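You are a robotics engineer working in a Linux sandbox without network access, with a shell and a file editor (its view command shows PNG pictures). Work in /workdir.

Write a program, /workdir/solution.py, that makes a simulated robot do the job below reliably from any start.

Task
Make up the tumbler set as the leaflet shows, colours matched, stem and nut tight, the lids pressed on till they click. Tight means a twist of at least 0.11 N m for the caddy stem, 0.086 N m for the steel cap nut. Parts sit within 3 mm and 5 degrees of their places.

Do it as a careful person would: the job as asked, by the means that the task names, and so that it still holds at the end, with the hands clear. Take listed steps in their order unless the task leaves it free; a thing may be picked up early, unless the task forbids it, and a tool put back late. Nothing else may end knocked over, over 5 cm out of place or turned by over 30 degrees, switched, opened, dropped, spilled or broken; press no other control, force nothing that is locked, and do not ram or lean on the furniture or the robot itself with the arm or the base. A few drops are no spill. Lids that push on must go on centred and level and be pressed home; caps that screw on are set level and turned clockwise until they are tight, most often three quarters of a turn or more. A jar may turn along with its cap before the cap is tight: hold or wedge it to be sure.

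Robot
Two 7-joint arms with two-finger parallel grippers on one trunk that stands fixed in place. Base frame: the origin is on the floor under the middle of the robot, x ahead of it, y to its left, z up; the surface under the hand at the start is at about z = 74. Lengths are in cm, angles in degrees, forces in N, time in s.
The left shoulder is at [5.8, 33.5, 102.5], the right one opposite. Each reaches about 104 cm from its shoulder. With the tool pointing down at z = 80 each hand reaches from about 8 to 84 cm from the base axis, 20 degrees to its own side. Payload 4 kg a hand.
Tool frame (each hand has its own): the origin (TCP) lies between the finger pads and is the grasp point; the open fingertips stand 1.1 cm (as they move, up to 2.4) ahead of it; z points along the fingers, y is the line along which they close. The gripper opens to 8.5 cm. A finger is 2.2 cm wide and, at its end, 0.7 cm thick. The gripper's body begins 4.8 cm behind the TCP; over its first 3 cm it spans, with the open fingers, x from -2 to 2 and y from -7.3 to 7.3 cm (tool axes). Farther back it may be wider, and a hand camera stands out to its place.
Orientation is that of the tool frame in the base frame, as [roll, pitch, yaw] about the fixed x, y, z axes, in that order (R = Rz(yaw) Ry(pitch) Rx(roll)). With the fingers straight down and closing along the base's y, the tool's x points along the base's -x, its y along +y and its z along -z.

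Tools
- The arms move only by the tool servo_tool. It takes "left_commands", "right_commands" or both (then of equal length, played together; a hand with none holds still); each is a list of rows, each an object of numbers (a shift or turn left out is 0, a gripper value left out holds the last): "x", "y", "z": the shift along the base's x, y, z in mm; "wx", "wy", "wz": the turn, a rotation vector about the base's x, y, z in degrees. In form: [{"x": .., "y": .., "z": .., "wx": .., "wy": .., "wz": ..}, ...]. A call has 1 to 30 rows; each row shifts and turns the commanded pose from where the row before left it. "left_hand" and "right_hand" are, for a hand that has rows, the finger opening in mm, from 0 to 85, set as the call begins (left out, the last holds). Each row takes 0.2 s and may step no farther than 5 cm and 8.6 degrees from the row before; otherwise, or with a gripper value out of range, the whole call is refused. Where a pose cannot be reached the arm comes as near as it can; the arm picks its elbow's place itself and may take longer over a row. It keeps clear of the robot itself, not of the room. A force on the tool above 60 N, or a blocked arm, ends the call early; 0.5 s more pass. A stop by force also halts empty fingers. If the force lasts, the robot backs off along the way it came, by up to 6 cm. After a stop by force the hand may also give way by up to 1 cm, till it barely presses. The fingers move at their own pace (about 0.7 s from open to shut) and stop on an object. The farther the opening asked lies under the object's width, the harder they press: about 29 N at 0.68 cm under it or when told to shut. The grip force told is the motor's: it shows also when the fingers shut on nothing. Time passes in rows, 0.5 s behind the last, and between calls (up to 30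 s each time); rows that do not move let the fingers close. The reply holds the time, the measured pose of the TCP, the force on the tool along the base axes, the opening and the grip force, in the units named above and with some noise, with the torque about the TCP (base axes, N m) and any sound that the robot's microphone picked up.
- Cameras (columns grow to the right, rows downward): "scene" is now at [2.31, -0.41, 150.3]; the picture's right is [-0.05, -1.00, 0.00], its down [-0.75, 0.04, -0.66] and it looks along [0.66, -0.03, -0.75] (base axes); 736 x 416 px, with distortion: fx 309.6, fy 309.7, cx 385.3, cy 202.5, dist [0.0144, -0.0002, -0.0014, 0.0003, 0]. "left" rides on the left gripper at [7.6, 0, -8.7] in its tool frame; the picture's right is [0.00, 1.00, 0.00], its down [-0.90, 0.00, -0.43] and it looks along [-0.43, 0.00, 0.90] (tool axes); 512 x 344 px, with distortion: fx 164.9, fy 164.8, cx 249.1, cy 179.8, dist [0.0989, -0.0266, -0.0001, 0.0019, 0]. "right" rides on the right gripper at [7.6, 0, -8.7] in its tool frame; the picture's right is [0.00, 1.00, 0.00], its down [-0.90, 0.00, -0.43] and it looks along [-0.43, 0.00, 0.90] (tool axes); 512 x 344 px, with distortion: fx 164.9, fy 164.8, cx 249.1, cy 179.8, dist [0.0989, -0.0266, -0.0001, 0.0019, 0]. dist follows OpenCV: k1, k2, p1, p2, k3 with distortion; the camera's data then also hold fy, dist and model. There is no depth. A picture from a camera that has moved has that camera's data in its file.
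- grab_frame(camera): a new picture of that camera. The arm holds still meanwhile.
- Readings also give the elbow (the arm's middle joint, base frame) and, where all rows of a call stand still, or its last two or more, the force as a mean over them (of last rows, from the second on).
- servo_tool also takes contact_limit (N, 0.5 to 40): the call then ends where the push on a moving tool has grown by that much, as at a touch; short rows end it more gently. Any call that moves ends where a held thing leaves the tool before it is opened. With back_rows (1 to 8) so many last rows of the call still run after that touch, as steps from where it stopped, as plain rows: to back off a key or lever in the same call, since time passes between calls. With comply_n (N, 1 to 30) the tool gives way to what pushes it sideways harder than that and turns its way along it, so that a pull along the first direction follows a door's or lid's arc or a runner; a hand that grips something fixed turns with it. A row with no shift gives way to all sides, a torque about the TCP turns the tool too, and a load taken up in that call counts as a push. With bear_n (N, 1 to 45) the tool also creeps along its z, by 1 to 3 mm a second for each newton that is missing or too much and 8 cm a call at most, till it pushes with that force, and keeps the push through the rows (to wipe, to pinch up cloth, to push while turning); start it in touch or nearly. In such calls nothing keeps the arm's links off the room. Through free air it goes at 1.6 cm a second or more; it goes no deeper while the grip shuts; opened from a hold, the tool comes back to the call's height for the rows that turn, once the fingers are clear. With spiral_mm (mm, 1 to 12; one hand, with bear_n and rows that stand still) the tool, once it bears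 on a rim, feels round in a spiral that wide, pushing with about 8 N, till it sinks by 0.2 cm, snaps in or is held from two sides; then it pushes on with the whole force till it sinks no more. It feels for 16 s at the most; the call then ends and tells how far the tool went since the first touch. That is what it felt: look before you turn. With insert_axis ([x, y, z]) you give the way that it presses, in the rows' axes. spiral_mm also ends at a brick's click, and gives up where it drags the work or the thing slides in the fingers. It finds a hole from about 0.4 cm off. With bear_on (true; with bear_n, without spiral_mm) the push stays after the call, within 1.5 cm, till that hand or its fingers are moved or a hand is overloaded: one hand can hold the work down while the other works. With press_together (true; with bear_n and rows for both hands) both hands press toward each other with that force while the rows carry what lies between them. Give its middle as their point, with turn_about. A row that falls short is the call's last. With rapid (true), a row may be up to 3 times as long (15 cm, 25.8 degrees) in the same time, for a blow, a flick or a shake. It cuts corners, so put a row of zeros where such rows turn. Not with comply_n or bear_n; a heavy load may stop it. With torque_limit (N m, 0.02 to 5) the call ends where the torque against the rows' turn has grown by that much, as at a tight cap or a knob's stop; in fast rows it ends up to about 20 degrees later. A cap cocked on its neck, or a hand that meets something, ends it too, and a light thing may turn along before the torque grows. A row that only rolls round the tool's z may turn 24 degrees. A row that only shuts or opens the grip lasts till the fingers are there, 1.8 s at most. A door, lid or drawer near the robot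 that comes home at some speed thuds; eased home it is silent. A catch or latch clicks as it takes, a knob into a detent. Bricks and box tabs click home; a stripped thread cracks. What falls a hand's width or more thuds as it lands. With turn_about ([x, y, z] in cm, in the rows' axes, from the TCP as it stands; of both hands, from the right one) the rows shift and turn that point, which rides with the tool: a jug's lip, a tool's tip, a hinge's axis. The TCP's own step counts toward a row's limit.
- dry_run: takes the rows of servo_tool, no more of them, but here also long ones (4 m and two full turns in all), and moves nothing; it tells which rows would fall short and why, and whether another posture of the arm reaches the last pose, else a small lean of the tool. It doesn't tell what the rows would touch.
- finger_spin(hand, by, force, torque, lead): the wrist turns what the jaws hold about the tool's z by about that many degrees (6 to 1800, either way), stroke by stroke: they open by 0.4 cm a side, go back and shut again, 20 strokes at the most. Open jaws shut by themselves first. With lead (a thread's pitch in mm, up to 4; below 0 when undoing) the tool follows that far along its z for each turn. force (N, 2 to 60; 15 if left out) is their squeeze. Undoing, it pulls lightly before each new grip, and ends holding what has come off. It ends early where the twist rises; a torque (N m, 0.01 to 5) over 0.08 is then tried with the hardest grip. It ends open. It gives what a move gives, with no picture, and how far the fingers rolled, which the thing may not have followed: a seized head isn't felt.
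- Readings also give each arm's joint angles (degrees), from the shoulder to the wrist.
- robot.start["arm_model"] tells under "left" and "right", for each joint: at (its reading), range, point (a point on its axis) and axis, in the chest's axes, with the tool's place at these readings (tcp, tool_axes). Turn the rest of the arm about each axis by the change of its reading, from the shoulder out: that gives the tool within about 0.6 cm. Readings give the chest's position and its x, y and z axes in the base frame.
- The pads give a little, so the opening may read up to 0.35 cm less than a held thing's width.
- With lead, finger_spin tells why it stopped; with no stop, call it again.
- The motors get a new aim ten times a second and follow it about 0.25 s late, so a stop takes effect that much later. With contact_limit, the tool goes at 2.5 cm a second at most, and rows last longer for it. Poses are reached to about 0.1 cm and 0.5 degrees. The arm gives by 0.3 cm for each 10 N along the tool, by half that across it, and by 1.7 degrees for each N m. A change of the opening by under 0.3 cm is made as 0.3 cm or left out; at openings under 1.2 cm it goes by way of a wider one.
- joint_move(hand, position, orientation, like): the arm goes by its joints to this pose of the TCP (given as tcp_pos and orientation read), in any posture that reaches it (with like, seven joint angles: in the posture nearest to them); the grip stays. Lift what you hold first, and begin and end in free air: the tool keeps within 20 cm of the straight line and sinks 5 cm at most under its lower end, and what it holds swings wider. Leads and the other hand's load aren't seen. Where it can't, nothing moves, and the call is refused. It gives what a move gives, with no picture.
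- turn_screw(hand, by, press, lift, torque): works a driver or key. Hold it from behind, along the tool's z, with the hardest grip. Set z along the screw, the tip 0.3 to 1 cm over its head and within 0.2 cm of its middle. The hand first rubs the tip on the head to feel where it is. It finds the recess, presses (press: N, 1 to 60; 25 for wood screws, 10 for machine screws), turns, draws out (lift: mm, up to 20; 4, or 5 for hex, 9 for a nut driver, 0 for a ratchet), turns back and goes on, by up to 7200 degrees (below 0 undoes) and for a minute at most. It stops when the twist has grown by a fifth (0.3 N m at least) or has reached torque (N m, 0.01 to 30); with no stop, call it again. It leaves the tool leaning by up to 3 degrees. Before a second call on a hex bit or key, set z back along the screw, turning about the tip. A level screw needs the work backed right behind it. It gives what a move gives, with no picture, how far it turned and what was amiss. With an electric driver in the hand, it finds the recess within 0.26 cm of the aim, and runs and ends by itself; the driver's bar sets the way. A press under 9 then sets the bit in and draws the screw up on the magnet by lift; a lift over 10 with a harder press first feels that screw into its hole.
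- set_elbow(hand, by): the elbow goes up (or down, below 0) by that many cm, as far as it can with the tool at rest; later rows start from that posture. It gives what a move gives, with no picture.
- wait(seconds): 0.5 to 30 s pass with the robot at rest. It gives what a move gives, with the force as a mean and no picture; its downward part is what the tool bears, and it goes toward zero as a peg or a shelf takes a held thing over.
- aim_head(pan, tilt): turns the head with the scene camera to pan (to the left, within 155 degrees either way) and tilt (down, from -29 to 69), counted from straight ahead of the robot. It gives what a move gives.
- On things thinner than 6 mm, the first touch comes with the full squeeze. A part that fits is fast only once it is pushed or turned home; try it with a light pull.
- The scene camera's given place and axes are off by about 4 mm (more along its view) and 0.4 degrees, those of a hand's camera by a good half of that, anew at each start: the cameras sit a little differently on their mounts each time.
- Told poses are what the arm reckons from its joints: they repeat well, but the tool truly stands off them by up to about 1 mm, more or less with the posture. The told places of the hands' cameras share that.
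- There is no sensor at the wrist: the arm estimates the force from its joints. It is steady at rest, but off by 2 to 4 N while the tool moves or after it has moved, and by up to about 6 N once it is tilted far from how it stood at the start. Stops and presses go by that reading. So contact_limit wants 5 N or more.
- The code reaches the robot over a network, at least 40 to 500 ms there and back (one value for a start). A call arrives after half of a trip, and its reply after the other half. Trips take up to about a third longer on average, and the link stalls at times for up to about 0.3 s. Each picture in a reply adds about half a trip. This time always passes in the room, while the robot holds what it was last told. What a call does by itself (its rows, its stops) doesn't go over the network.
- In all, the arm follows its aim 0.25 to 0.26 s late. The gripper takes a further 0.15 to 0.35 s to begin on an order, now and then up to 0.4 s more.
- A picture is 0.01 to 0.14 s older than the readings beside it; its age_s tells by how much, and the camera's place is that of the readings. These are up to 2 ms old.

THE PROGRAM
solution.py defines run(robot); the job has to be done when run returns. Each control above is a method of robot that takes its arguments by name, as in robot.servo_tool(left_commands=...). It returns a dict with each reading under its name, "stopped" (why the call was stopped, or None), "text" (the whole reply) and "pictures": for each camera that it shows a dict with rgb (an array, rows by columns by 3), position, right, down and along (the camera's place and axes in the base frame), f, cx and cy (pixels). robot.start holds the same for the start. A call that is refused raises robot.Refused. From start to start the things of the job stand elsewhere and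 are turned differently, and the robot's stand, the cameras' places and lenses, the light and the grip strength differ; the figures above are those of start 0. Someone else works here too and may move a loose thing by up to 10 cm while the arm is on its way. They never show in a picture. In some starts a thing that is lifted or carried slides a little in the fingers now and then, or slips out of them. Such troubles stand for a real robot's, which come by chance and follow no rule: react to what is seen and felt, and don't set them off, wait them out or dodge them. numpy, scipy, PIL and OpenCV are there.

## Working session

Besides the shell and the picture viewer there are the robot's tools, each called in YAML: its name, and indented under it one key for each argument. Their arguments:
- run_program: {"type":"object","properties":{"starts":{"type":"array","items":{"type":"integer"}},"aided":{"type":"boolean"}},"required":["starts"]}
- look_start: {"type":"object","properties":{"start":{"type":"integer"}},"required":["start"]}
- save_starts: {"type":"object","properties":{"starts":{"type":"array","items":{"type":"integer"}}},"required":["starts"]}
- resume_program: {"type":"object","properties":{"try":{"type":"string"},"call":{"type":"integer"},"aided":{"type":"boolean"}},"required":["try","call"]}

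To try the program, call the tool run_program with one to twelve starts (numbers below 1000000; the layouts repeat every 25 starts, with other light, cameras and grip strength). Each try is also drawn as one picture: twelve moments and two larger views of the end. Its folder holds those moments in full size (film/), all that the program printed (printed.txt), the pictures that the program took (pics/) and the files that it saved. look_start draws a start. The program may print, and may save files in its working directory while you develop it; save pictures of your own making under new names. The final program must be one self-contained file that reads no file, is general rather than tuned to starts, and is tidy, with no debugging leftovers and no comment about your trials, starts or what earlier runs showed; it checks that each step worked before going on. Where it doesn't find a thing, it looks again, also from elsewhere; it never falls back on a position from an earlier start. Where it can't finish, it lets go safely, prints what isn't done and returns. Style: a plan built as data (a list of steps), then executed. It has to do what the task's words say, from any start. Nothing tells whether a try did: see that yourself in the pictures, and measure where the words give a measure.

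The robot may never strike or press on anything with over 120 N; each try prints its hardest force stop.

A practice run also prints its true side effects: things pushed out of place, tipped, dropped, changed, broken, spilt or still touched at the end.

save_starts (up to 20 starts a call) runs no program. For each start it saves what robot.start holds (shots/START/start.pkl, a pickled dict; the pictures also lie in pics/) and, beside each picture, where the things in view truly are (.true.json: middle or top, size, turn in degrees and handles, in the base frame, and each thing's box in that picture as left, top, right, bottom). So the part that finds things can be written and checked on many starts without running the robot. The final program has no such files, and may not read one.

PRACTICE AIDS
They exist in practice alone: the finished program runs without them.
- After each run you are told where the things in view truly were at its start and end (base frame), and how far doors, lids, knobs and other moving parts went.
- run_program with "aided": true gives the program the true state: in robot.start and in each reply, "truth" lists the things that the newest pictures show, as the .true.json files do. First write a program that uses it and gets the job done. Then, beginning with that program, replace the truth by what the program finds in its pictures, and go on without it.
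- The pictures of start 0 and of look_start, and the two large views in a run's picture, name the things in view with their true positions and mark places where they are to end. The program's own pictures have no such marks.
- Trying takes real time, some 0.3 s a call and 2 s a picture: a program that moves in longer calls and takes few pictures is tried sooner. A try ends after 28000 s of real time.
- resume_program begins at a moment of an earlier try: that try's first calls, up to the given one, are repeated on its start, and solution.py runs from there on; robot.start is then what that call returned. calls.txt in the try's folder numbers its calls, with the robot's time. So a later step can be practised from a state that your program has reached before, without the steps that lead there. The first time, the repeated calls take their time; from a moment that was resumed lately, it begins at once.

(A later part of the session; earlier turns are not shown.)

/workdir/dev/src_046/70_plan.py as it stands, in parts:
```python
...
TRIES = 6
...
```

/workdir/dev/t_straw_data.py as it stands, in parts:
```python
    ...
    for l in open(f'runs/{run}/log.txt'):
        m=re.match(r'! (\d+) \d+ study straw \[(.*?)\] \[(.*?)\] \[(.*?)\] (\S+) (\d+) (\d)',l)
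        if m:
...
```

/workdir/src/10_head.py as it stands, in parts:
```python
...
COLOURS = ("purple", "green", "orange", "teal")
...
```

resume_program:
  try: "046_start20"
  call: 901
  aided: true

```text
start 20: the program ran to its end; ended at 2856 s after 387 calls; force stops 0; side effects: none; picture: runs/047_start20/film.png
truly, at the start (base frame, cm): tumbler caddy middle [67.1, -6.6, 75.6], turned -90.0 degrees; teal silicone boot middle [60.9, 28.5, 75.9], turned -90.0 degrees; teal tumbler middle [68.4, 20.5, 79.3], turned -90.0 degrees; steel straw middle [73.9, -21.9, 81.7], turned -94.0 degrees; orange silicone boot middle [53.4, 28.5, 75.9], turned -90.0 degrees; orange tumbler middle [76.1, 20.5, 79.3], turned -90.0 degrees; steel straw middle [73.5, -27.1, 81.7], turned -94.0 degrees; green silicone boot middle [61.6, 19.9, 75.9], turned -66.0 degrees; green tumbler middle [69.8, 29.5, 79.3], turned -144.0 degrees; steel straw middle [73.2, -32.3, 81.7], turned -94.0 degrees; purple silicone boot middle [53.4, 17.5, 75.9], turned -90.0 degrees; purple tumbler middle [77.3, 34.6, 79.3], turned 60.0 degrees; steel straw middle [72.9, -37.5, 81.7], turned -94.0 degrees; round caddy grip middle [57.0, -37.1, 75.5], turned 14.0 degrees; teal tumbler lid middle [51.2, -27.1, 75.4], turned 174.0 degrees; orange tumbler lid middle [61.2, -21.0, 75.4], turned 43.0 degrees
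truly, at the end (base frame, cm): tumbler caddy middle [58.1, -6.5, 75.6], turned -91.0 degrees; teal silicone boot middle [53.7, -2.0, 76.5], turned -118.0 degrees; teal tumbler middle [53.7, -1.9, 80.3], turned -118.0 degrees; steel straw middle [60.9, -5.1, 76.6], turned -92.0 degrees; orange silicone boot middle [53.7, -10.8, 76.5], turned -82.0 degrees; orange tumbler middle [53.7, -10.8, 80.3], turned -121.0 degrees; steel straw middle [73.5, -27.1, 81.7], turned -94.0 degrees; green silicone boot middle [62.4, -10.9, 76.5], turned 41.0 degrees; green tumbler middle [62.5, -10.9, 80.3], turned 167.0 degrees; steel straw middle [73.2, -32.3, 81.7], turned -94.0 degrees; purple silicone boot middle [62.6, -2.1, 76.5], turned -77.0 degrees; purple tumbler middle [62.6, -2.0, 80.3], turned 48.0 degrees; steel straw middle [72.8, -37.5, 81.7], turned -94.0 degrees; round caddy grip middle [58.1, -6.4, 92.0], turned -5.0 degrees; teal tumbler lid middle [53.7, -1.9, 85.3], turned 172.0 degrees; orange tumbler lid middle [53.7, -10.8, 85.3], turned 38.0 degrees
1016 put the far left straw in: the straw is not to be found
1095 put the far left straw in: the straw is not to be found
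1184 put the far left straw in: the straw is not to be found
1298 put the far left straw in: the straw is not to be found
1298 gave up
```

```bash
cd /workdir; grep -E 'study straw|PRINT' runs/047_start20/log.txt | sed 's/  */ /g; s/study straw//' | cut -c1-110 | head -40; grep -E ' straw \[ ?(5[7-9]|6[0-4])\.[0-9]* +-[45]\.' runs/047_start20/log.txt | grep -v study | sed 's/  */ /g' | head
```

```text
! 924 1865  [64.99 -6.61 75.25] [55.6 -1.65 82.3 ] [ 0. 0. -1.] 0.1 93 3
! 935 1894  [ 75.2 -25.6 75.25] [ 74.38 -26.67 81.7 ] [0. 0. 1.] 0.14 188 3
! 947 1930  [56.8 -5.2 75.25] [57.68 -7.96 83.16] [-0.5 0.37 -0.78] 0.47 256 3
! 959 1964  [57.68 -7.96 75.25] [59.6 -5.24 76.72] [-1. 0.08 0.02] 0.42 335 6
! 980 2016  [ 74.4 -29.2 75.25] [64.57 -9.53 81.19] [ 0.28 -0.64 0.71] 0.22 151 3
! 992 2047  [ 62.8 -17.2 75.25] [56.07 -1.64 82.53] [ 0.48 -0.41 0.78] 0.45 132 3
! 1006 2082  [ 45.2 -21.6 75.25] [ 51.36 -17.33 75.72] [-0.93 0.21 -0.32] -0.07 383 3
! 1016 2111  [68.8 -5.2 75.25] [55.73 -3.56 84.97] [-0.64 -0.26 -0.73] 0.17 209 3
! 1016 2111 PRINT put the far left straw in: the straw is not to be found
! 1029 2146  [64.99 -6.61 75.25] [49.24 16.32 75.12] [ 0.01 -1. 0.02] 0.3 319 3
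! 1041 2177  [ 75.2 -25.6 75.25] [ 74.36 -26.65 81.7 ] [ 0. -0. 1.] 0.14 201 3
! 1051 2205  [58.8 -2.8 75.25] [55.09 -1.39 81.54] [0.65 0.09 0.76] 0.41 216 3
! 1070 2253  [ 62.8 -17.2 75.25] [55.95 -1.86 83.11] [ 0.56 -0.4 0.72] 0.29 151 3
! 1085 2288  [ 45.2 -21.6 75.25] [ 51.44 -17.17 75.43] [-0.93 0.21 -0.3 ] -0.12 384 3
! 1095 2318  [68.8 -5.2 75.25] [55.87 -4.36 81.75] [ 0.88 -0.16 0.44] 0.21 267 3
! 1095 2318 PRINT put the far left straw in: the straw is not to be found
! 1110 2356  [64.99 -6.61 75.25] [49.23 16.37 75.12] [ 0. -1. 0.02] 0.31 316 3
! 1120 2385  [58.8 -2.8 75.25] [54.7 -0.24 81.83] [ 0.7 -0.12 0.7 ] 0.35 313 3
! 1129 2410  [ 75.2 -25.6 75.25] [ 74.33 -26.7 81.7 ] [0. 0. 1.] 0.15 196 3
! 1148 2455  [ 74.8 -29.2 75.25] [65.63 -8.5 80.01] [-0.13 -0.65 0.75] 0.13 177 3
! 1160 2487  [ 62.8 -17.2 75.25] [55.7 -1.4 82.3] [ 0. 0. -1.] 0.18 93 3
! 1174 2522  [ 45.2 -21.6 75.25] [ 51.7 -17.25 74.52] [-1. 0.09 0.02] 0.31 392 3
! 1184 2551  [68.8 -5.2 75.25] [56.29 -4.48 81.1 ] [ 0.79 -0.17 0.59] 0.18 262 3
! 1184 2551 PRINT put the far left straw in: the straw is not to be found
! 1198 2587  [64.99 -6.61 75.25] [56.35 -2.86 82.77] [0.38 0.28 0.88] 0.37 237 3
! 1208 2614  [58.8 -2.8 75.25] [54.72 -0.87 81.82] [ 0.7 -0.02 0.71] 0.36 262 3
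! 1219 2643  [ 75.2 -25.6 75.25] [64.18 -8.89 83.3 ] [0. 0. 1.] 0.15 91 3
! 1236 2689  [60. -5.6 75.25] [49.5 17.54 75.12] [0.05 1. 0.02] 0.38 372 3
! 1250 2722  [ 74.8 -29.2 75.25] [65.59 -8.23 80.02] [-0.22 -0.64 0.73] 0.34 154 3
! 1262 2754  [ 62.8 -17.2 75.25] [56.43 -2.27 83.45] [ 0.55 -0.37 0.75] 0.4 143 3
! 1276 2789  [ 45.2 -21.6 75.25] [56.29 -9.25 81.11] [-0.06 0.73 -0.68] 0.34 195 3
! 1286 2818  [68.8 -5.2 75.25] [60.88 -4.8 76.72] [-1. 0.02 0.02] 0.52 205 3
! 1298 2855  [60.88 -4.8 75.25] [60.91 -5.05 76.52] [-1. 0.01 0.02] 0.52 367 6
! 1298 2855 PRINT put the far left straw in: the straw is not to be found
! 1298 2855 PRINT gave up
 959 1964 straw [59.6 -5.24 76.72] [-1. 0.08 0.02] 0.54 335 0.23 0.19 True
 1016 2111 straw [62.39 -5.09 79.81] [-0.62 -0. 0.78] 0.37 268 0.15 0.28 False
 1236 2689 straw [59.65 -5.95 82.03] [-0.04 -0.03 1. ] 0.36 163 0.0 0.07 False
 1286 2818 straw [60.88 -4.8 76.72] [-1. 0.02 0.02] 0.58 205 0.2 0.45 True
 1298 2855 straw [60.91 -5.05 76.52] [-1. 0.01 0.02] 0.62 367 0.18 0.38 True
 1298 2855 straw [60.91 -5.07 76.72] [-1. 0.02 0.02] 0.57 425 0.17 0.38 True
```

```bash
cd /workdir; ls; wc -l src/*.py; cat dev/build.sh; cat /tmp/t5.py /tmp/t4.py; cat dev/e_slip2.py
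```

```text
__pycache__
dev
pics
runs
shots
solution.py
src
start0
   359 src/10_head.py
   723 src/20_vision.py
   307 src/30_arm.py
   152 src/40_room.py
   158 src/50_bench.py
   983 src/60_job.py
    54 src/70_plan.py
  2736 total
#!/bin/bash
# usage: build.sh [tail files...]   (no tails: final build, LOG lines stripped)
cd /workdir
if [ $# -eq 0 ]; then cat src/[0-9]*.py | grep -v '^ *LOG(' > solution.py; else cat src/[0-9]*.py "$@" > solution.py; fi
python -m py_compile solution.py
cat src/[0-9]*.py | grep -oE '^(def|class) \w+' | sort | uniq -d | sed 's/^/DUPLICATE /'
python -m pyflakes solution.py 2>/dev/null | head
SEED = 13; TRIES = 5
def pick_victims(rnd): return {'straw'}
SEED = 12; TRIES = 5
def pick_victims(rnd): return {'nut', 'straw', COLOURS[rnd.integers(4)] + ' tumbler'}
# dev only: lets chosen parts go once, at a random point of their real way; goes on after a failed straw
RND = [None]; VICTIMS = set(); DONE = set()
_sweep = Arm.sweep
def _dropping_sweep(arm, corners):
    part = arm.load
    if part is None or part.name not in VICTIMS or id(part) in DONE or len(corners[0].line_to(corners[-1], 2.5)) < 3: return _sweep(arm, corners)
    DONE.add(id(part))
    stances = [s for a, b in zip(corners, corners[1:]) for s in a.line_to(b, 2.5)]
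    k = int(RND[0].integers(0, len(stances)))
    if k: _sweep(arm, [corners[0]] + stances[:k])
    arm.play(stances[k:k + 2], **{arm.side + '_hand': min(85.0, 10 * FITTINGS[part.kind].diameter + 8)})
    part.pose = arm.pose @ arm.hold; arm.load = None
    LOG('DROP', part.name, part.middle, f'{k}/{len(stances)}', low=True)
    part.lose(); arm.stay(4)
    raise Trouble(f'the {part.name} slipped out (on purpose)')
Arm.sweep = _dropping_sweep
def play_steps(job, steps_):
    skipped = set()
    for step in steps_:
        kind, well = (step.arguments + (None, None))[:2] if step.action is not Job.press_lid else ('lid', step.arguments[0])
        if well in skipped or (kind, well) in skipped: continue
        if not carry_out(job, step):
            print('GAVE UP', step.aim)
            if kind not in ('nut', 'straw', 'lid', 'tumbler', 'boot') or any(a.load for a in job.arms) or job.bench.caddy.missed: return
            part = job.part_for(kind, well)
            if kind == 'straw': part.pose = Pose(job.seat(kind, well)); job.bench.caddy.parts.append(part)
            else: skipped.add(well if well is not None else (kind, well)); part.last_seen = None
    print('END')
def run(robot):
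    rnd = RND[0] = np.random.default_rng(SEED + int(100 * robot.start['left_tcp_pos'][0]))
    VICTIMS.update(pick_victims(rnd)); play_steps(Job(robot), make_plan())
```

```bash
cd /workdir; cp -r src dev/src_047; cat dev/tail_run.py; cat > /tmp/t6.py <<'E'
SEED = 21; TRIES = 5
def pick_victims(rnd): return {'straw', 'grip', COLOURS[rnd.integers(4)] + ' boot', COLOURS[rnd.integers(4)] + ' tumbler'}
E
bash dev/build.sh dev/tail_run.py dev/e_slip2.py /tmp/t6.py; grep -n "def name" -A4 src/10_head.py; grep -n "self.name" src/10_head.py
```

```text
# ---------------- dev helpers -----------------
import pickle, time, io, os
np.set_printoptions(precision=2, suppress=True, linewidth=200)
_LOG = open('log.txt', 'a'); _print = print; ROBOT = [object()]; Link.n = 0; CLOCK = [0]
def LOG(*a, low=False):
    _print('!' if low else ' ', Link.n, round(CLOCK[0]), *a, file=_LOG, flush=True)
def print(*a):
    LOG('PRINT', *a, low=True); _print(Link.n, *[str(x)[:150] for x in a])
_call = Link.call
def _logged(self, control, **k):
    r = _call(self, control, **k); Link.n += 1; CLOCK[0] = r.get('clock', CLOCK[0])
    if control != 'grab_frame':
        h = k.get('hand') or ('left' if 'left_commands' in k else 'right')
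        extra = [l for l in r['text'].split('\n') if not l.startswith(('clock', 'left_', 'right_', 'chest', 'head', 'truth')) and 'joints allow' not in l]
        opts = {a: b for a, b in k.items() if not a.endswith('commands') and a not in ('hand', 'like', 'position', 'orientation')}
        txt = '|'.join(extra).replace('; the commanded pose now lies on the row\'s line, as far along as the tool got', '').replace('the force on the tool changed by as much as was asked', 'touch')[:170]
        LOG('    .', control[:5], h[0], opts or '', r[h + '_tcp_pos'], 'F', r[h + '_force'], 'w', r[h + '_width'], r[h + '_grasp_force'], txt, low=bool(txt) and not txt.endswith(('touch', 'snap')))
    return r
Link.call = _logged
KINDS = ('Job', 'Bench', 'Arm', 'Link', 'Chain', 'Pose', 'Part', 'Caddy', 'Stance', 'View', 'Band')
class _P(pickle.Pickler):
    def persistent_id(self, o):
        if o is ROBOT[0]: return 'robot'
        if isinstance(o, type) and globals().get(o.__name__) is o and o.__name__ in KINDS: return o.__name__
class _U(pickle.Unpickler):
    def persistent_load(self, n): return ROBOT[0] if n == 'robot' else globals()[n]
def dump(o, name):
    with open(name, 'wb') as f: _P(f).dump(o)
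def undump(name):
    with open(name, 'rb') as f: return _U(f).load()
def checkpoint(job, tag):
    job.link.readings.pop('pictures', None); job.n = Link.n; dump(job, f'ck_{tag}.pkl'); LOG('CHECKPOINT', tag)
def restore(robot, path):
    ROBOT[0] = robot; job = undump('/workdir/runs/' + path); Link.n = job.n; JOB[0] = job; return job
JOB = [None]; _look = Arm.look
def _saved_look(arm):
    v = _look(arm)
    dump(dict(pic=arm.link.readings['pictures'][arm.side], mount=arm.mount, balance=arm.balance, hand=v.hand, bench=JOB[0].bench, load=arm.load, hold=arm.hold, truth=arm.link.readings.get('truth')), f'v{Link.n:03d}.pkl')
    return v
Arm.look = _saved_look
_carry_out = carry_out
def carry_out(job, step):
    JOB[0] = job; ROBOT[0] = job.link.robot; k = make_plan().index(step)
    checkpoint(job, f'{k:02d}'); LOG('STEP', k, step.aim, 'cpu', round(time.process_time()))
    return _carry_out(job, step)
def go_on(robot, path, last=99):
    job = restore(robot, path)
    for step in make_plan()[int(path[-6:-4]):last + 1]:
        if not carry_out(job, step): print('gave up'); break
    return job

_study = Job.study
def _logged_study(job, part, place):
    r = _study(job, part, place)
    for t in job.link.readings.get('truth') or []:
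        if part.kind in t['name'] and (part.colour in t['name'] or part.colour not in COLOURS): LOG('   truth', t['centre'], t.get('tilt'), low=True)
    return r
Job.study = _logged_study
228:    def name(self):
229-        return f"{self.colour} {self.kind}" if self.colour in COLOURS else self.kind
230-
231-    @property
232-    def middle(self):
```

run_program:
  starts: [110,111,114,117,118,119]
  aided: true

```text
start 110: the program ran to its end; ended at 3987 s after 1929 calls; force stops 0; side effects: tb straw3 on the floor; picture: runs/048_start110/film.png
truly, at the start (base frame, cm): tumbler caddy middle [66.1, -1.1, 75.6], turned -93.0 degrees; teal silicone boot middle [61.3, 40.4, 75.9], turned -36.0 degrees; teal tumbler middle [68.4, 25.5, 79.3], turned -90.0 degrees; steel straw middle [75.1, -18.0, 81.7], turned -90.0 degrees; orange silicone boot middle [52.1, 33.6, 75.9], turned -19.0 degrees; orange tumbler middle [83.5, 25.7, 78.7], turned -106.0 degrees; steel straw middle [75.1, -23.2, 81.7], turned -90.0 degrees; green silicone boot middle [60.9, 22.5, 75.9], turned -90.0 degrees; green tumbler middle [59.7, 31.9, 79.3], turned -167.0 degrees; steel straw middle [75.1, -28.4, 81.7], turned -90.0 degrees; purple silicone boot middle [53.4, 22.5, 75.9], turned -90.0 degrees; purple tumbler middle [69.5, 40.0, 79.3], turned -56.0 degrees; steel straw middle [75.1, -33.6, 81.7], turned -90.0 degrees; round caddy grip middle [58.3, -26.2, 75.5], turned -177.0 degrees; teal tumbler lid middle [68.8, -19.9, 75.4], turned -34.0 degrees; orange tumbler lid middle [61.2, -19.5, 75.4], turned 114.0 degrees
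truly, at the end (base frame, cm): tumbler caddy middle [58.0, -1.2, 75.6], turned -93.0 degrees; teal silicone boot middle [53.9, 3.5, 76.5], turned -80.0 degrees; teal tumbler middle [53.9, 3.6, 80.3], turned -125.0 degrees; steel straw middle [71.7, -8.5, 75.1], turned -168.0 degrees; orange silicone boot middle [53.3, -5.2, 76.5], turned 1.0 degrees; orange tumbler middle [53.3, -5.2, 80.3], turned -103.0 degrees; steel straw middle [62.0, -5.7, 83.2], turned 72.0 degrees; green silicone boot middle [62.1, -5.8, 76.5], turned -70.0 degrees; green tumbler middle [62.0, -5.7, 80.3], turned -92.0 degrees; steel straw middle [36.6, -7.1, 0.5], turned -84.0 degrees; purple silicone boot middle [62.7, 3.0, 76.5], turned 108.0 degrees; purple tumbler middle [62.7, 3.0, 80.3], turned -90.0 degrees; steel straw middle [53.9, 3.6, 83.2], turned 136.0 degrees; round caddy grip middle [57.9, -1.2, 92.0], turned 177.0 degrees; teal tumbler lid middle [53.9, 3.6, 85.3], turned -17.0 degrees; orange tumbler lid middle [53.3, -5.2, 85.3], turned 174.0 degrees
230 slide the grip on: the grip slipped out (on purpose)
505 put the far left boot in: the purple boot slipped out (on purpose)
660 put the far right tumbler in: the green tumbler slipped out (on purpose)
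887 put the far left straw in: the straw slipped out (on purpose)
969 put the far left straw in: the straw is not to be found
1077 put the far left straw in: the straw is not to be found
1183 put the far left straw in: the straw is not to be found
1277 put the far left straw in: the straw is not to be found
1277 GAVE UP put the far left straw in
1290 put the far right straw in: the straw slipped out (on purpose)
1403 put the near right straw in: the straw slipped out (on purpose)
1492 put the near right straw in: the straw is not to be found
1594 put the near right straw in: the straw is not to be found
1697 put the near right straw in: the straw is not to be found
1810 put the near right straw in: the straw is not to be found
1810 GAVE UP put the near right straw in
1828 put the near left straw in: the straw slipped out (on purpose)
1929 END

start 111: the program ran to its end; ended at 2268 s after 1245 calls; force stops 0; side effects: tb cup teal on the floor; picture: runs/048_start111/film.png
truly, at the start (base frame, cm): tumbler caddy middle [67.6, 0.0, 75.6], turned -90.0 degrees; teal silicone boot middle [62.6, 30.9, 75.9], turned -78.0 degrees; teal tumbler middle [69.5, 25.2, 79.3], turned -103.0 degrees; steel straw middle [74.0, -16.8, 81.7], turned -93.0 degrees; orange silicone boot middle [53.2, 37.7, 75.9], turned 56.0 degrees; orange tumbler middle [76.1, 25.5, 79.3], turned -90.0 degrees; steel straw middle [73.7, -22.0, 81.7], turned -93.0 degrees; green silicone boot middle [60.9, 22.5, 75.9], turned -90.0 degrees; green tumbler middle [64.6, 40.0, 79.3], turned 110.0 degrees; steel straw middle [73.5, -27.2, 81.7], turned -93.0 degrees; purple silicone boot middle [53.0, 23.1, 75.9], turned -13.0 degrees; purple tumbler middle [76.1,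 32.3, 79.3], turned -78.0 degrees; steel straw middle [73.2, -32.4, 81.7], turned -93.0 degrees; round caddy grip middle [66.8, -32.2, 75.5], turned -175.0 degrees; teal tumbler lid middle [56.4, -30.8, 75.4], turned 170.0 degrees; orange tumbler lid middle [64.6, -16.6, 75.4], turned 87.0 degrees
truly, at the end (base frame, cm): tumbler caddy middle [58.1, -0.1, 75.6], turned -91.0 degrees; teal silicone boot middle [53.8, 4.4, 76.5], turned -110.0 degrees; teal tumbler middle [66.6, 24.4, 2.1], turned 16.0 degrees; steel straw middle [62.6, 4.4, 83.2], turned 92.0 degrees; orange silicone boot middle [53.8, -4.4, 76.5], turned 53.0 degrees; orange tumbler middle [53.8, -4.4, 80.3], turned -98.0 degrees; steel straw middle [62.6, -4.5, 83.2], turned -89.0 degrees; green silicone boot middle [62.6, -4.5, 76.5], turned -79.0 degrees; green tumbler middle [62.6, -4.4, 80.3], turned 86.0 degrees; steel straw middle [53.7, -4.4, 83.2], turned 42.0 degrees; purple silicone boot middle [62.5, 4.3, 76.5], turned 2.0 degrees; purple tumbler middle [62.5, 4.4, 80.3], turned -140.0 degrees; steel straw middle [73.2, -32.4, 81.7], turned -93.0 degrees; round caddy grip middle [58.1, -0.1, 92.0], turned -125.0 degrees; teal tumbler lid middle [56.4, -30.8, 75.4], turned 170.0 degrees; orange tumbler lid middle [53.8, -4.4, 85.3], turned 73.0 degrees
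221 slide the grip on: the grip slipped out (on purpose)
551 put the near right boot in: the orange boot slipped out (on purpose)
721 put the near left tumbler in: the teal tumbler slipped out (on purpose)
748 put the near left tumbler in: the teal tumbler is not to be found
773 put the near left tumbler in: the teal tumbler is not to be found
798 put the near left tumbler in: the teal tumbler is not to be found
823 put the near left tumbler in: the teal tumbler is not to be found
823 GAVE UP put the near left tumbler in
938 put the far left straw in: the straw slipped out (on purpose)
1044 put the far right straw in: the straw slipped out (on purpose)
1174 put the near right straw in: the straw slipped out (on purpose)
1245 END

start 114: the program ran to its end; ended at 3247 s after 1652 calls; force stops 0; side effects: tb cup teal on the floor; picture: runs/048_start114/film.png
truly, at the start (base frame, cm): tumbler caddy middle [67.6, -10.0, 75.6], turned -90.0 degrees; teal silicone boot middle [60.9, 23.5, 75.9], turned -90.0 degrees; teal tumbler middle [68.4, 15.5, 79.3], turned -90.0 degrees; steel straw middle [74.9, -28.6, 81.7], turned -94.0 degrees; orange silicone boot middle [53.1, 28.7, 75.9], turned -118.0 degrees; orange tumbler middle [83.5, 15.4, 78.7], turned 101.0 degrees; steel straw middle [74.6, -33.8, 81.7], turned -94.0 degrees; green silicone boot middle [60.9, 12.5, 75.9], turned -90.0 degrees; green tumbler middle [67.1, 26.3, 79.3], turned -79.0 degrees; steel straw middle [74.2, -38.9, 81.7], turned -94.0 degrees; purple silicone boot middle [53.9, 11.7, 75.9], turned 112.0 degrees; purple tumbler middle [76.1, 26.5, 79.3], turned -90.0 degrees; steel straw middle [73.9, -44.1, 81.7], turned -94.0 degrees; round caddy grip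 middle [67.0, -49.3, 75.5], turned 7.0 degrees; teal tumbler lid middle [64.2, -41.1, 75.4], turned -86.0 degrees; orange tumbler lid middle [61.8, -29.2, 75.4], turned -94.0 degrees
truly, at the end (base frame, cm): tumbler caddy middle [58.0, -9.9, 75.6], turned -90.0 degrees; teal silicone boot middle [53.6, -5.5, 76.5], turned -115.0 degrees; teal tumbler middle [64.1, -32.2, 2.1], turned 18.0 degrees; steel straw middle [83.1, 1.2, 74.5], turned -7.0 degrees; orange silicone boot middle [53.7, -14.3, 76.5], turned 142.0 degrees; orange tumbler middle [53.7, -14.3, 80.3], turned 99.0 degrees; steel straw middle [62.5, -14.3, 83.2], turned -168.0 degrees; green silicone boot middle [62.5, -14.2, 76.5], turned 76.0 degrees; green tumbler middle [62.6, -14.2, 80.3], turned -126.0 degrees; steel straw middle [53.7, -14.3, 83.2], turned 34.0 degrees; purple silicone boot middle [62.4, -5.4, 76.5], turned 66.0 degrees; purple tumbler middle [62.5, -5.3, 80.3], turned -136.0 degrees; steel straw middle [73.9, -44.2, 81.7], turned -94.0 degrees; round caddy grip middle [58.0, -9.9, 92.0], turned 14.0 degrees; teal tumbler lid middle [64.2, -41.1, 75.4], turned -86.0 degrees; orange tumbler lid middle [53.7, -14.3, 85.3], turned -32.0 degrees
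228 slide the grip on: the grip slipped out (on purpose)
546 put the far right boot in: the green boot slipped out (on purpose)
730 put the near left tumbler in: the teal tumbler slipped out (on purpose)
758 put the near left tumbler in: the teal tumbler is not to be found
782 put the near left tumbler in: the teal tumbler is not to be found
806 put the near left tumbler in: the teal tumbler is not to be found
831 put the near left tumbler in: the teal tumbler is not to be found
831 GAVE UP put the near left tumbler in
940 put the far left straw in: the straw slipped out (on purpose)
1037 put the far left straw in: the straw is not to be found
1113 put the far left straw in: the straw is not to be found
1198 put the far left straw in: the straw is not to be found
1274 put the far left straw in: the straw is not to be found
1274 GAVE UP put the far left straw in
1294 put the far right straw in: the straw slipped out (on purpose)
1425 put the near right straw in: the straw slipped out (on purpose)
1461 put the near right straw in: the jaws missed the straw
1652 END

start 117: the program ran to its end; ended at 4055 s after 1909 calls; force stops 0; side effects: tb straw3 on the floor; picture: runs/048_start117/film.png
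truly, at the start (base frame, cm): tumbler caddy middle [65.5, -8.5, 75.6], turned -85.0 degrees; teal silicone boot middle [60.9, 33.6, 75.9], turned 11.0 degrees; teal tumbler middle [68.4, 20.5, 79.3], turned -90.0 degrees; steel straw middle [75.1, -23.0, 81.7], turned -90.0 degrees; orange silicone boot middle [52.3, 30.2, 75.9], turned -5.0 degrees; orange tumbler middle [76.1, 20.5, 79.3], turned -90.0 degrees; steel straw middle [75.1, -28.2, 81.7], turned -90.0 degrees; green silicone boot middle [60.9, 17.5, 75.9], turned -90.0 degrees; green tumbler middle [68.6, 28.5, 79.3], turned 25.0 degrees; steel straw middle [75.1, -33.4, 81.7], turned -90.0 degrees; purple silicone boot middle [52.1, 16.2, 75.9], turned -90.0 degrees; purple tumbler middle [76.1, 31.5, 79.3], turned -90.0 degrees; steel straw middle [75.1, -38.6, 81.7], turned -90.0 degrees; round caddy grip middle [64.1, -26.1, 75.5], turned 173.0 degrees; teal tumbler lid middle [64.4, -51.0, 74.8], turned -9.0 degrees; orange tumbler lid middle [57.9, -22.6, 75.4], turned -172.0 degrees
truly, at the end (base frame, cm): tumbler caddy middle [58.0, -7.4, 75.6], turned -86.0 degrees; teal silicone boot middle [53.3, -3.3, 76.5], turned -23.0 degrees; teal tumbler middle [53.3, -3.3, 80.3], turned -125.0 degrees; steel straw middle [62.1, -2.5, 83.2], turned 59.0 degrees; orange silicone boot middle [54.0, -12.1, 76.5], turned -171.0 degrees; orange tumbler middle [54.1, -12.1, 80.3], turned -102.0 degrees; steel straw middle [62.8, -11.6, 83.2], turned -1.0 degrees; green silicone boot middle [62.8, -11.5, 76.5], turned -68.0 degrees; green tumbler middle [62.8, -11.5, 80.3], turned 114.0 degrees; steel straw middle [32.6, -13.0, 0.5], turned -83.0 degrees; purple silicone boot middle [62.1, -2.6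, 76.5], turned 103.0 degrees; purple tumbler middle [62.1, -2.6, 80.3], turned 102.0 degrees; steel straw middle [53.3, -3.3, 83.2], turned -6.0 degrees; round caddy grip middle [57.9, -7.5, 92.0], turned -178.0 degrees; teal tumbler lid middle [53.3, -3.3, 85.3], turned 44.0 degrees; orange tumbler lid middle [54.1, -12.1, 85.3], turned -171.0 degrees
47 find the kit and draw the caddy near: the caddy's rings are not where they were seen
270 slide the grip on: the grip slipped out (on purpose)
573 put the far left boot in: the purple boot slipped out (on purpose)
725 put the far right tumbler in: the green tumbler slipped out (on purpose)
823 put the far left lid in: the jaws missed the purple lid
976 put the far left straw in: the straw slipped out (on purpose)
1155 put the far right straw in: the straw slipped out (on purpose)
1275 put the near right straw in: the straw slipped out (on purpose)
1439 put the near right straw in: the straw is not to be found
1497 put the near right straw in: the straw is not to be found
1552 put the near right straw in: the straw is not to be found
1608 put the near right straw in: the straw is not to be found
1608 GAVE UP put the near right straw in
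1624 put the near left straw in: the straw slipped out (on purpose)
1909 END

start 118: the program ran to its end; ended at 4359 s after 2145 calls; force stops 0; side effects: none; picture: runs/048_start118/film.png
truly, at the start (base frame, cm): tumbler caddy middle [66.6, -1.7, 75.6], turned -96.0 degrees; teal silicone boot middle [76.3, 36.3, 75.9], turned 120.0 degrees; teal tumbler middle [68.4, 25.5, 79.3], turned -90.0 degrees; steel straw middle [75.1, -18.0, 81.7], turned -90.0 degrees; orange silicone boot middle [53.4, 33.5, 75.9], turned -90.0 degrees; orange tumbler middle [76.1, 25.5, 79.3], turned -90.0 degrees; steel straw middle [75.1, -23.2, 81.7], turned -90.0 degrees; green silicone boot middle [60.9, 22.5, 75.9], turned -90.0 degrees; green tumbler middle [67.9, 38.9, 79.3], turned -177.0 degrees; steel straw middle [75.1, -28.4, 81.7], turned -90.0 degrees; purple silicone boot middle [62.0, 29.4, 75.9], turned 10.0 degrees; purple tumbler middle [54.3, 40.8, 79.3], turned -109.0 degrees; steel straw middle [75.1, -33.6, 81.7], turned -90.0 degrees; round caddy grip middle [69.9, -40.5, 75.5], turned 169.0 degrees; teal tumbler lid middle [68.5, -30.4, 75.4], turned -112.0 degrees; orange tumbler lid middle [60.2, -19.2, 75.4], turned 134.0 degrees
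truly, at the end (base frame, cm): tumbler caddy middle [57.4, -1.7, 75.6], turned -91.0 degrees; teal silicone boot middle [53.1, 2.9, 76.5], turned -145.0 degrees; teal tumbler middle [53.1, 2.9, 80.3], turned -164.0 degrees; steel straw middle [61.9, 2.8, 83.2], turned 72.0 degrees; orange silicone boot middle [52.9, -5.9, 76.5], turned -98.0 degrees; orange tumbler middle [53.0, -5.9, 80.3], turned -101.0 degrees; steel straw middle [61.9, -6.1, 83.2], turned -83.0 degrees; green silicone boot middle [61.8, -6.1, 76.5], turned 160.0 degrees; green tumbler middle [61.9, -6.1, 80.3], turned 140.0 degrees; steel straw middle [57.1, -5.3, 77.3], turned 5.0 degrees; purple silicone boot middle [61.9, 2.7, 76.5], turned -11.0 degrees; purple tumbler middle [61.9, 2.7, 80.3], turned -138.0 degrees; steel straw middle [53.1, 3.0, 83.2], turned 147.0 degrees; round caddy grip middle [57.4, -1.7, 92.0], turned -163.0 degrees; teal tumbler lid middle [53.1, 2.9, 85.3], turned -95.0 degrees; orange tumbler lid middle [53.0, -5.9, 85.3], turned -83.0 degrees
221 slide the grip on: the grip slipped out (on purpose)
509 put the far right boot in: the jaws missed the green boot
589 put the near left boot in: the teal boot slipped out (on purpose)
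729 put the near left tumbler in: the teal tumbler slipped out (on purpose)
839 put the far right lid in: the green lid slipped out of the fingers
987 put the far left straw in: the straw slipped out (on purpose)
1123 put the far left straw in: the straw is not to be found
1298 put the far left straw in: the straw is not to be found
1347 put the far left straw in: the straw slipped out of the fingers
1466 put the far right straw in: the straw slipped out (on purpose)
1587 put the near right straw in: the straw slipped out (on purpose)
1687 put the near right straw in: the straw is not to be found
1783 put the near right straw in: the straw is not to be found
1879 put the near right straw in: the straw is not to be found
1972 put the near right straw in: the straw is not to be found
1972 GAVE UP put the near right straw in
1987 put the near left straw in: the straw slipped out (on purpose)
2145 END

start 119: the program ran to its end; ended at 3812 s after 1759 calls; force stops 0; side effects: none; picture: runs/048_start119/film.png
truly, at the start (base frame, cm): tumbler caddy middle [64.5, -0.2, 75.6], turned -90.0 degrees; teal silicone boot middle [76.2, 34.6, 75.9], turned 127.0 degrees; teal tumbler middle [68.4, 25.5, 79.3], turned -90.0 degrees; steel straw middle [75.1, -18.0, 81.7], turned -90.0 degrees; orange silicone boot middle [60.6, 40.0, 75.9], turned -83.0 degrees; orange tumbler middle [76.1, 25.5, 79.3], turned -90.0 degrees; steel straw middle [75.1, -23.2, 81.7], turned -90.0 degrees; green silicone boot middle [60.9, 22.5, 75.9], turned -90.0 degrees; green tumbler middle [61.9, 33.2, 79.3], turned 174.0 degrees; steel straw middle [75.1, -28.4, 81.7], turned -90.0 degrees; purple silicone boot middle [52.2, 19.3, 75.9], turned 138.0 degrees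; purple tumbler middle [54.3, 29.5, 79.3], turned 100.0 degrees; steel straw middle [75.1, -33.6, 81.7], turned -90.0 degrees; round caddy grip middle [65.7, -46.0, 74.9], turned 17.0 degrees; teal tumbler lid middle [68.3, -33.4, 75.4], turned 21.0 degrees; orange tumbler lid middle [63.7, -17.8, 75.4], turned -119.0 degrees
truly, at the end (base frame, cm): tumbler caddy middle [58.1, -0.4, 75.6], turned -91.0 degrees; teal silicone boot middle [53.8, 4.1, 76.5], turned -43.0 degrees; teal tumbler middle [53.8, 4.2, 80.3], turned -124.0 degrees; steel straw middle [62.5, 3.9, 83.2], turned 134.0 degrees; orange silicone boot middle [53.7, -4.7, 76.5], turned 81.0 degrees; orange tumbler middle [53.7, -4.7, 80.3], turned -102.0 degrees; steel straw middle [62.5, -4.9, 83.2], turned 169.0 degrees; green silicone boot middle [62.5, -4.8, 76.5], turned -87.0 degrees; green tumbler middle [62.5, -4.9, 80.3], turned 164.0 degrees; steel straw middle [53.7, -4.7, 83.2], turned 152.0 degrees; purple silicone boot middle [62.5, 3.9, 76.5], turned 151.0 degrees; purple tumbler middle [62.5, 3.9, 80.3], turned 97.0 degrees; steel straw middle [53.3, 1.1, 83.1], turned -56.0 degrees; round caddy grip middle [58.0, -0.4, 92.0], turned -51.0 degrees; teal tumbler lid middle [53.8, 4.2, 85.3], turned 12.0 degrees; orange tumbler lid middle [53.8, -4.7, 85.3], turned -121.0 degrees
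251 slide the grip on: the grip slipped out (on purpose)
595 put the near left boot in: the teal boot slipped out (on purpose)
653 put the far left tumbler in: the purple tumbler slipped out (on purpose)
975 put the far left straw in: the straw slipped out (on purpose)
1148 put the far right straw in: the straw slipped out (on purpose)
1259 put the near right straw in: the straw slipped out (on purpose)
1419 put the near left straw in: the straw slipped out (on purpose)
1511 put the near left straw in: the straw is not to be found
1574 put the near left straw in: the straw is not to be found
1664 put the near left straw in: the straw is not to be found
1756 put the near left straw in: the straw is not to be found
1756 GAVE UP put the near left straw in
1759 END
```

```bash
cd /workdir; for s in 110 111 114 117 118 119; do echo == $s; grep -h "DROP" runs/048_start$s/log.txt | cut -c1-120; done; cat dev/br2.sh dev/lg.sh
```

```text
== 110
! 229 372 DROP grip [ 64.73 -20.73  83.66] 1/14
! 504 831 DROP purple boot [60.29  7.07 79.29] 8/12
! 659 1148 DROP green tumbler [56.87 25.3  82.23] 1/6
! 886 1585 DROP straw [ 73.27 -14.22  87.52] 0/13
! 1289 2486 DROP straw [ 71.89 -17.71  88.66] 1/12
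! 1402 2739 DROP straw [53.43 -5.4  94.67] 13/15
! 1827 3762 DROP straw [ 68.18 -24.54  90.74] 3/21
== 111
! 220 341 DROP grip [58.08  0.05 96.44] 14/16
! 550 899 DROP orange boot [51.98  1.45 79.67] 14/19
! 720 1226 DROP teal tumbler [53.75  4.48 84.11] 10/12
! 937 1641 DROP straw [63.08  4.35 95.25] 10/13
! 1043 1860 DROP straw [66.87 -8.33 93.24] 5/11
! 1173 2127 DROP straw [ 68.21 -20.24  88.66] 2/15
== 114
! 227 359 DROP grip [ 60.64 -26.19  94.18] 12/21
! 545 898 DROP green boot [ 62.48 -14.37  79.05] 28/30
! 729 1259 DROP teal tumbler [53.57 -5.46 84.09] 10/12
! 939 1681 DROP straw [63.87 -5.79 95.14] 10/13
! 1293 2500 DROP straw [ 67.99 -20.1   92.48] 5/12
! 1424 2782 DROP straw [ 60.42 -20.24  93.23] 8/15
== 117
! 269 467 DROP grip [ 62.51 -21.48  85.1 ] 1/12
! 572 1030 DROP purple boot [59.82  1.23 79.24] 7/11
! 724 1358 DROP green tumbler [61.36 21.75 84.1 ] 3/14
! 975 1885 DROP straw [ 73.36 -19.78  87.6 ] 0/13
! 1154 2283 DROP straw [ 71.99 -22.93  89.03] 1/11
! 1274 2574 DROP straw [ 54.12 -12.18  94.72] 13/15
! 1623 3426 DROP straw [ 67.32 -30.51  90.43] 3/20
== 118
! 220 350 DROP grip [ 64.07 -33.98  83.98] 3/20
! 588 1034 DROP teal boot [72.8  25.   89.26] 6/21
! 728 1310 DROP teal tumbler [59.11 11.45 84.41] 5/12
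! 986 1800 DROP straw [63.15  2.72 95.12] 10/13
! 1465 2865 DROP straw [64.18 -6.18 95.44] 7/11
! 1586 3114 DROP straw [58.36 -9.64 93.95] 9/15
! 1986 4027 DROP straw [ 67.88 -24.57  90.7 ] 3/21
== 119
! 250 460 DROP grip [ 61.74 -19.63  90.13] 10/21
! 594 1131 DROP teal boot [59.16 13.22 83.49] 16/23
! 652 1260 DROP purple tumbler [62.36  3.63 84.08] 11/12
! 974 1973 DROP straw [64.93 -0.59 95.41] 7/12
! 1147 2358 DROP straw [ 73.15 -19.46  87.67] 0/12
! 1258 2622 DROP straw [ 66.55 -17.66  90.2 ] 4/15
! 1418 2969 DROP straw [53.36  0.37 96.73] 17/21
#!/bin/bash
# usage: br2.sh RUN_startK [width] [lines]
grep '^!' /workdir/runs/$1/log.txt | grep -vE 'caddy [0-9]+ .* 0\.6[0-9]* [0-9]+$|press .* True|stroke .* grip|fitted (nut|.* lid) .* 0\.[5-9][0-9]* [0-9]+$' | cut -d' ' -f2,4- | sed -E "s/\{'name'.*'centre': (\[[^]]*\]).*'tilt': ([0-9]+).*/\1 \2/; s/\{'name'.*'centre': (\[[^]]*\]).*/\1/; s/  +/ /g; s/\[ /[/g; s/; the commanded pose is now the measured one//; s/approached as far as the arm can//; s/PRINT put the//" | uniq | cut -c1-${2:-130} | head -${3:-70}
#!/bin/bash
# usage: lg.sh RUN_startK first last [width]
awk -v a=$2 -v b=$3 '{n=($1=="!")?$2:$1} n>=a && n<=b' /workdir/runs/$1/log.txt | sed 's/     \. / /; s/  */ /g' | cut -c1-${4:-150}
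```

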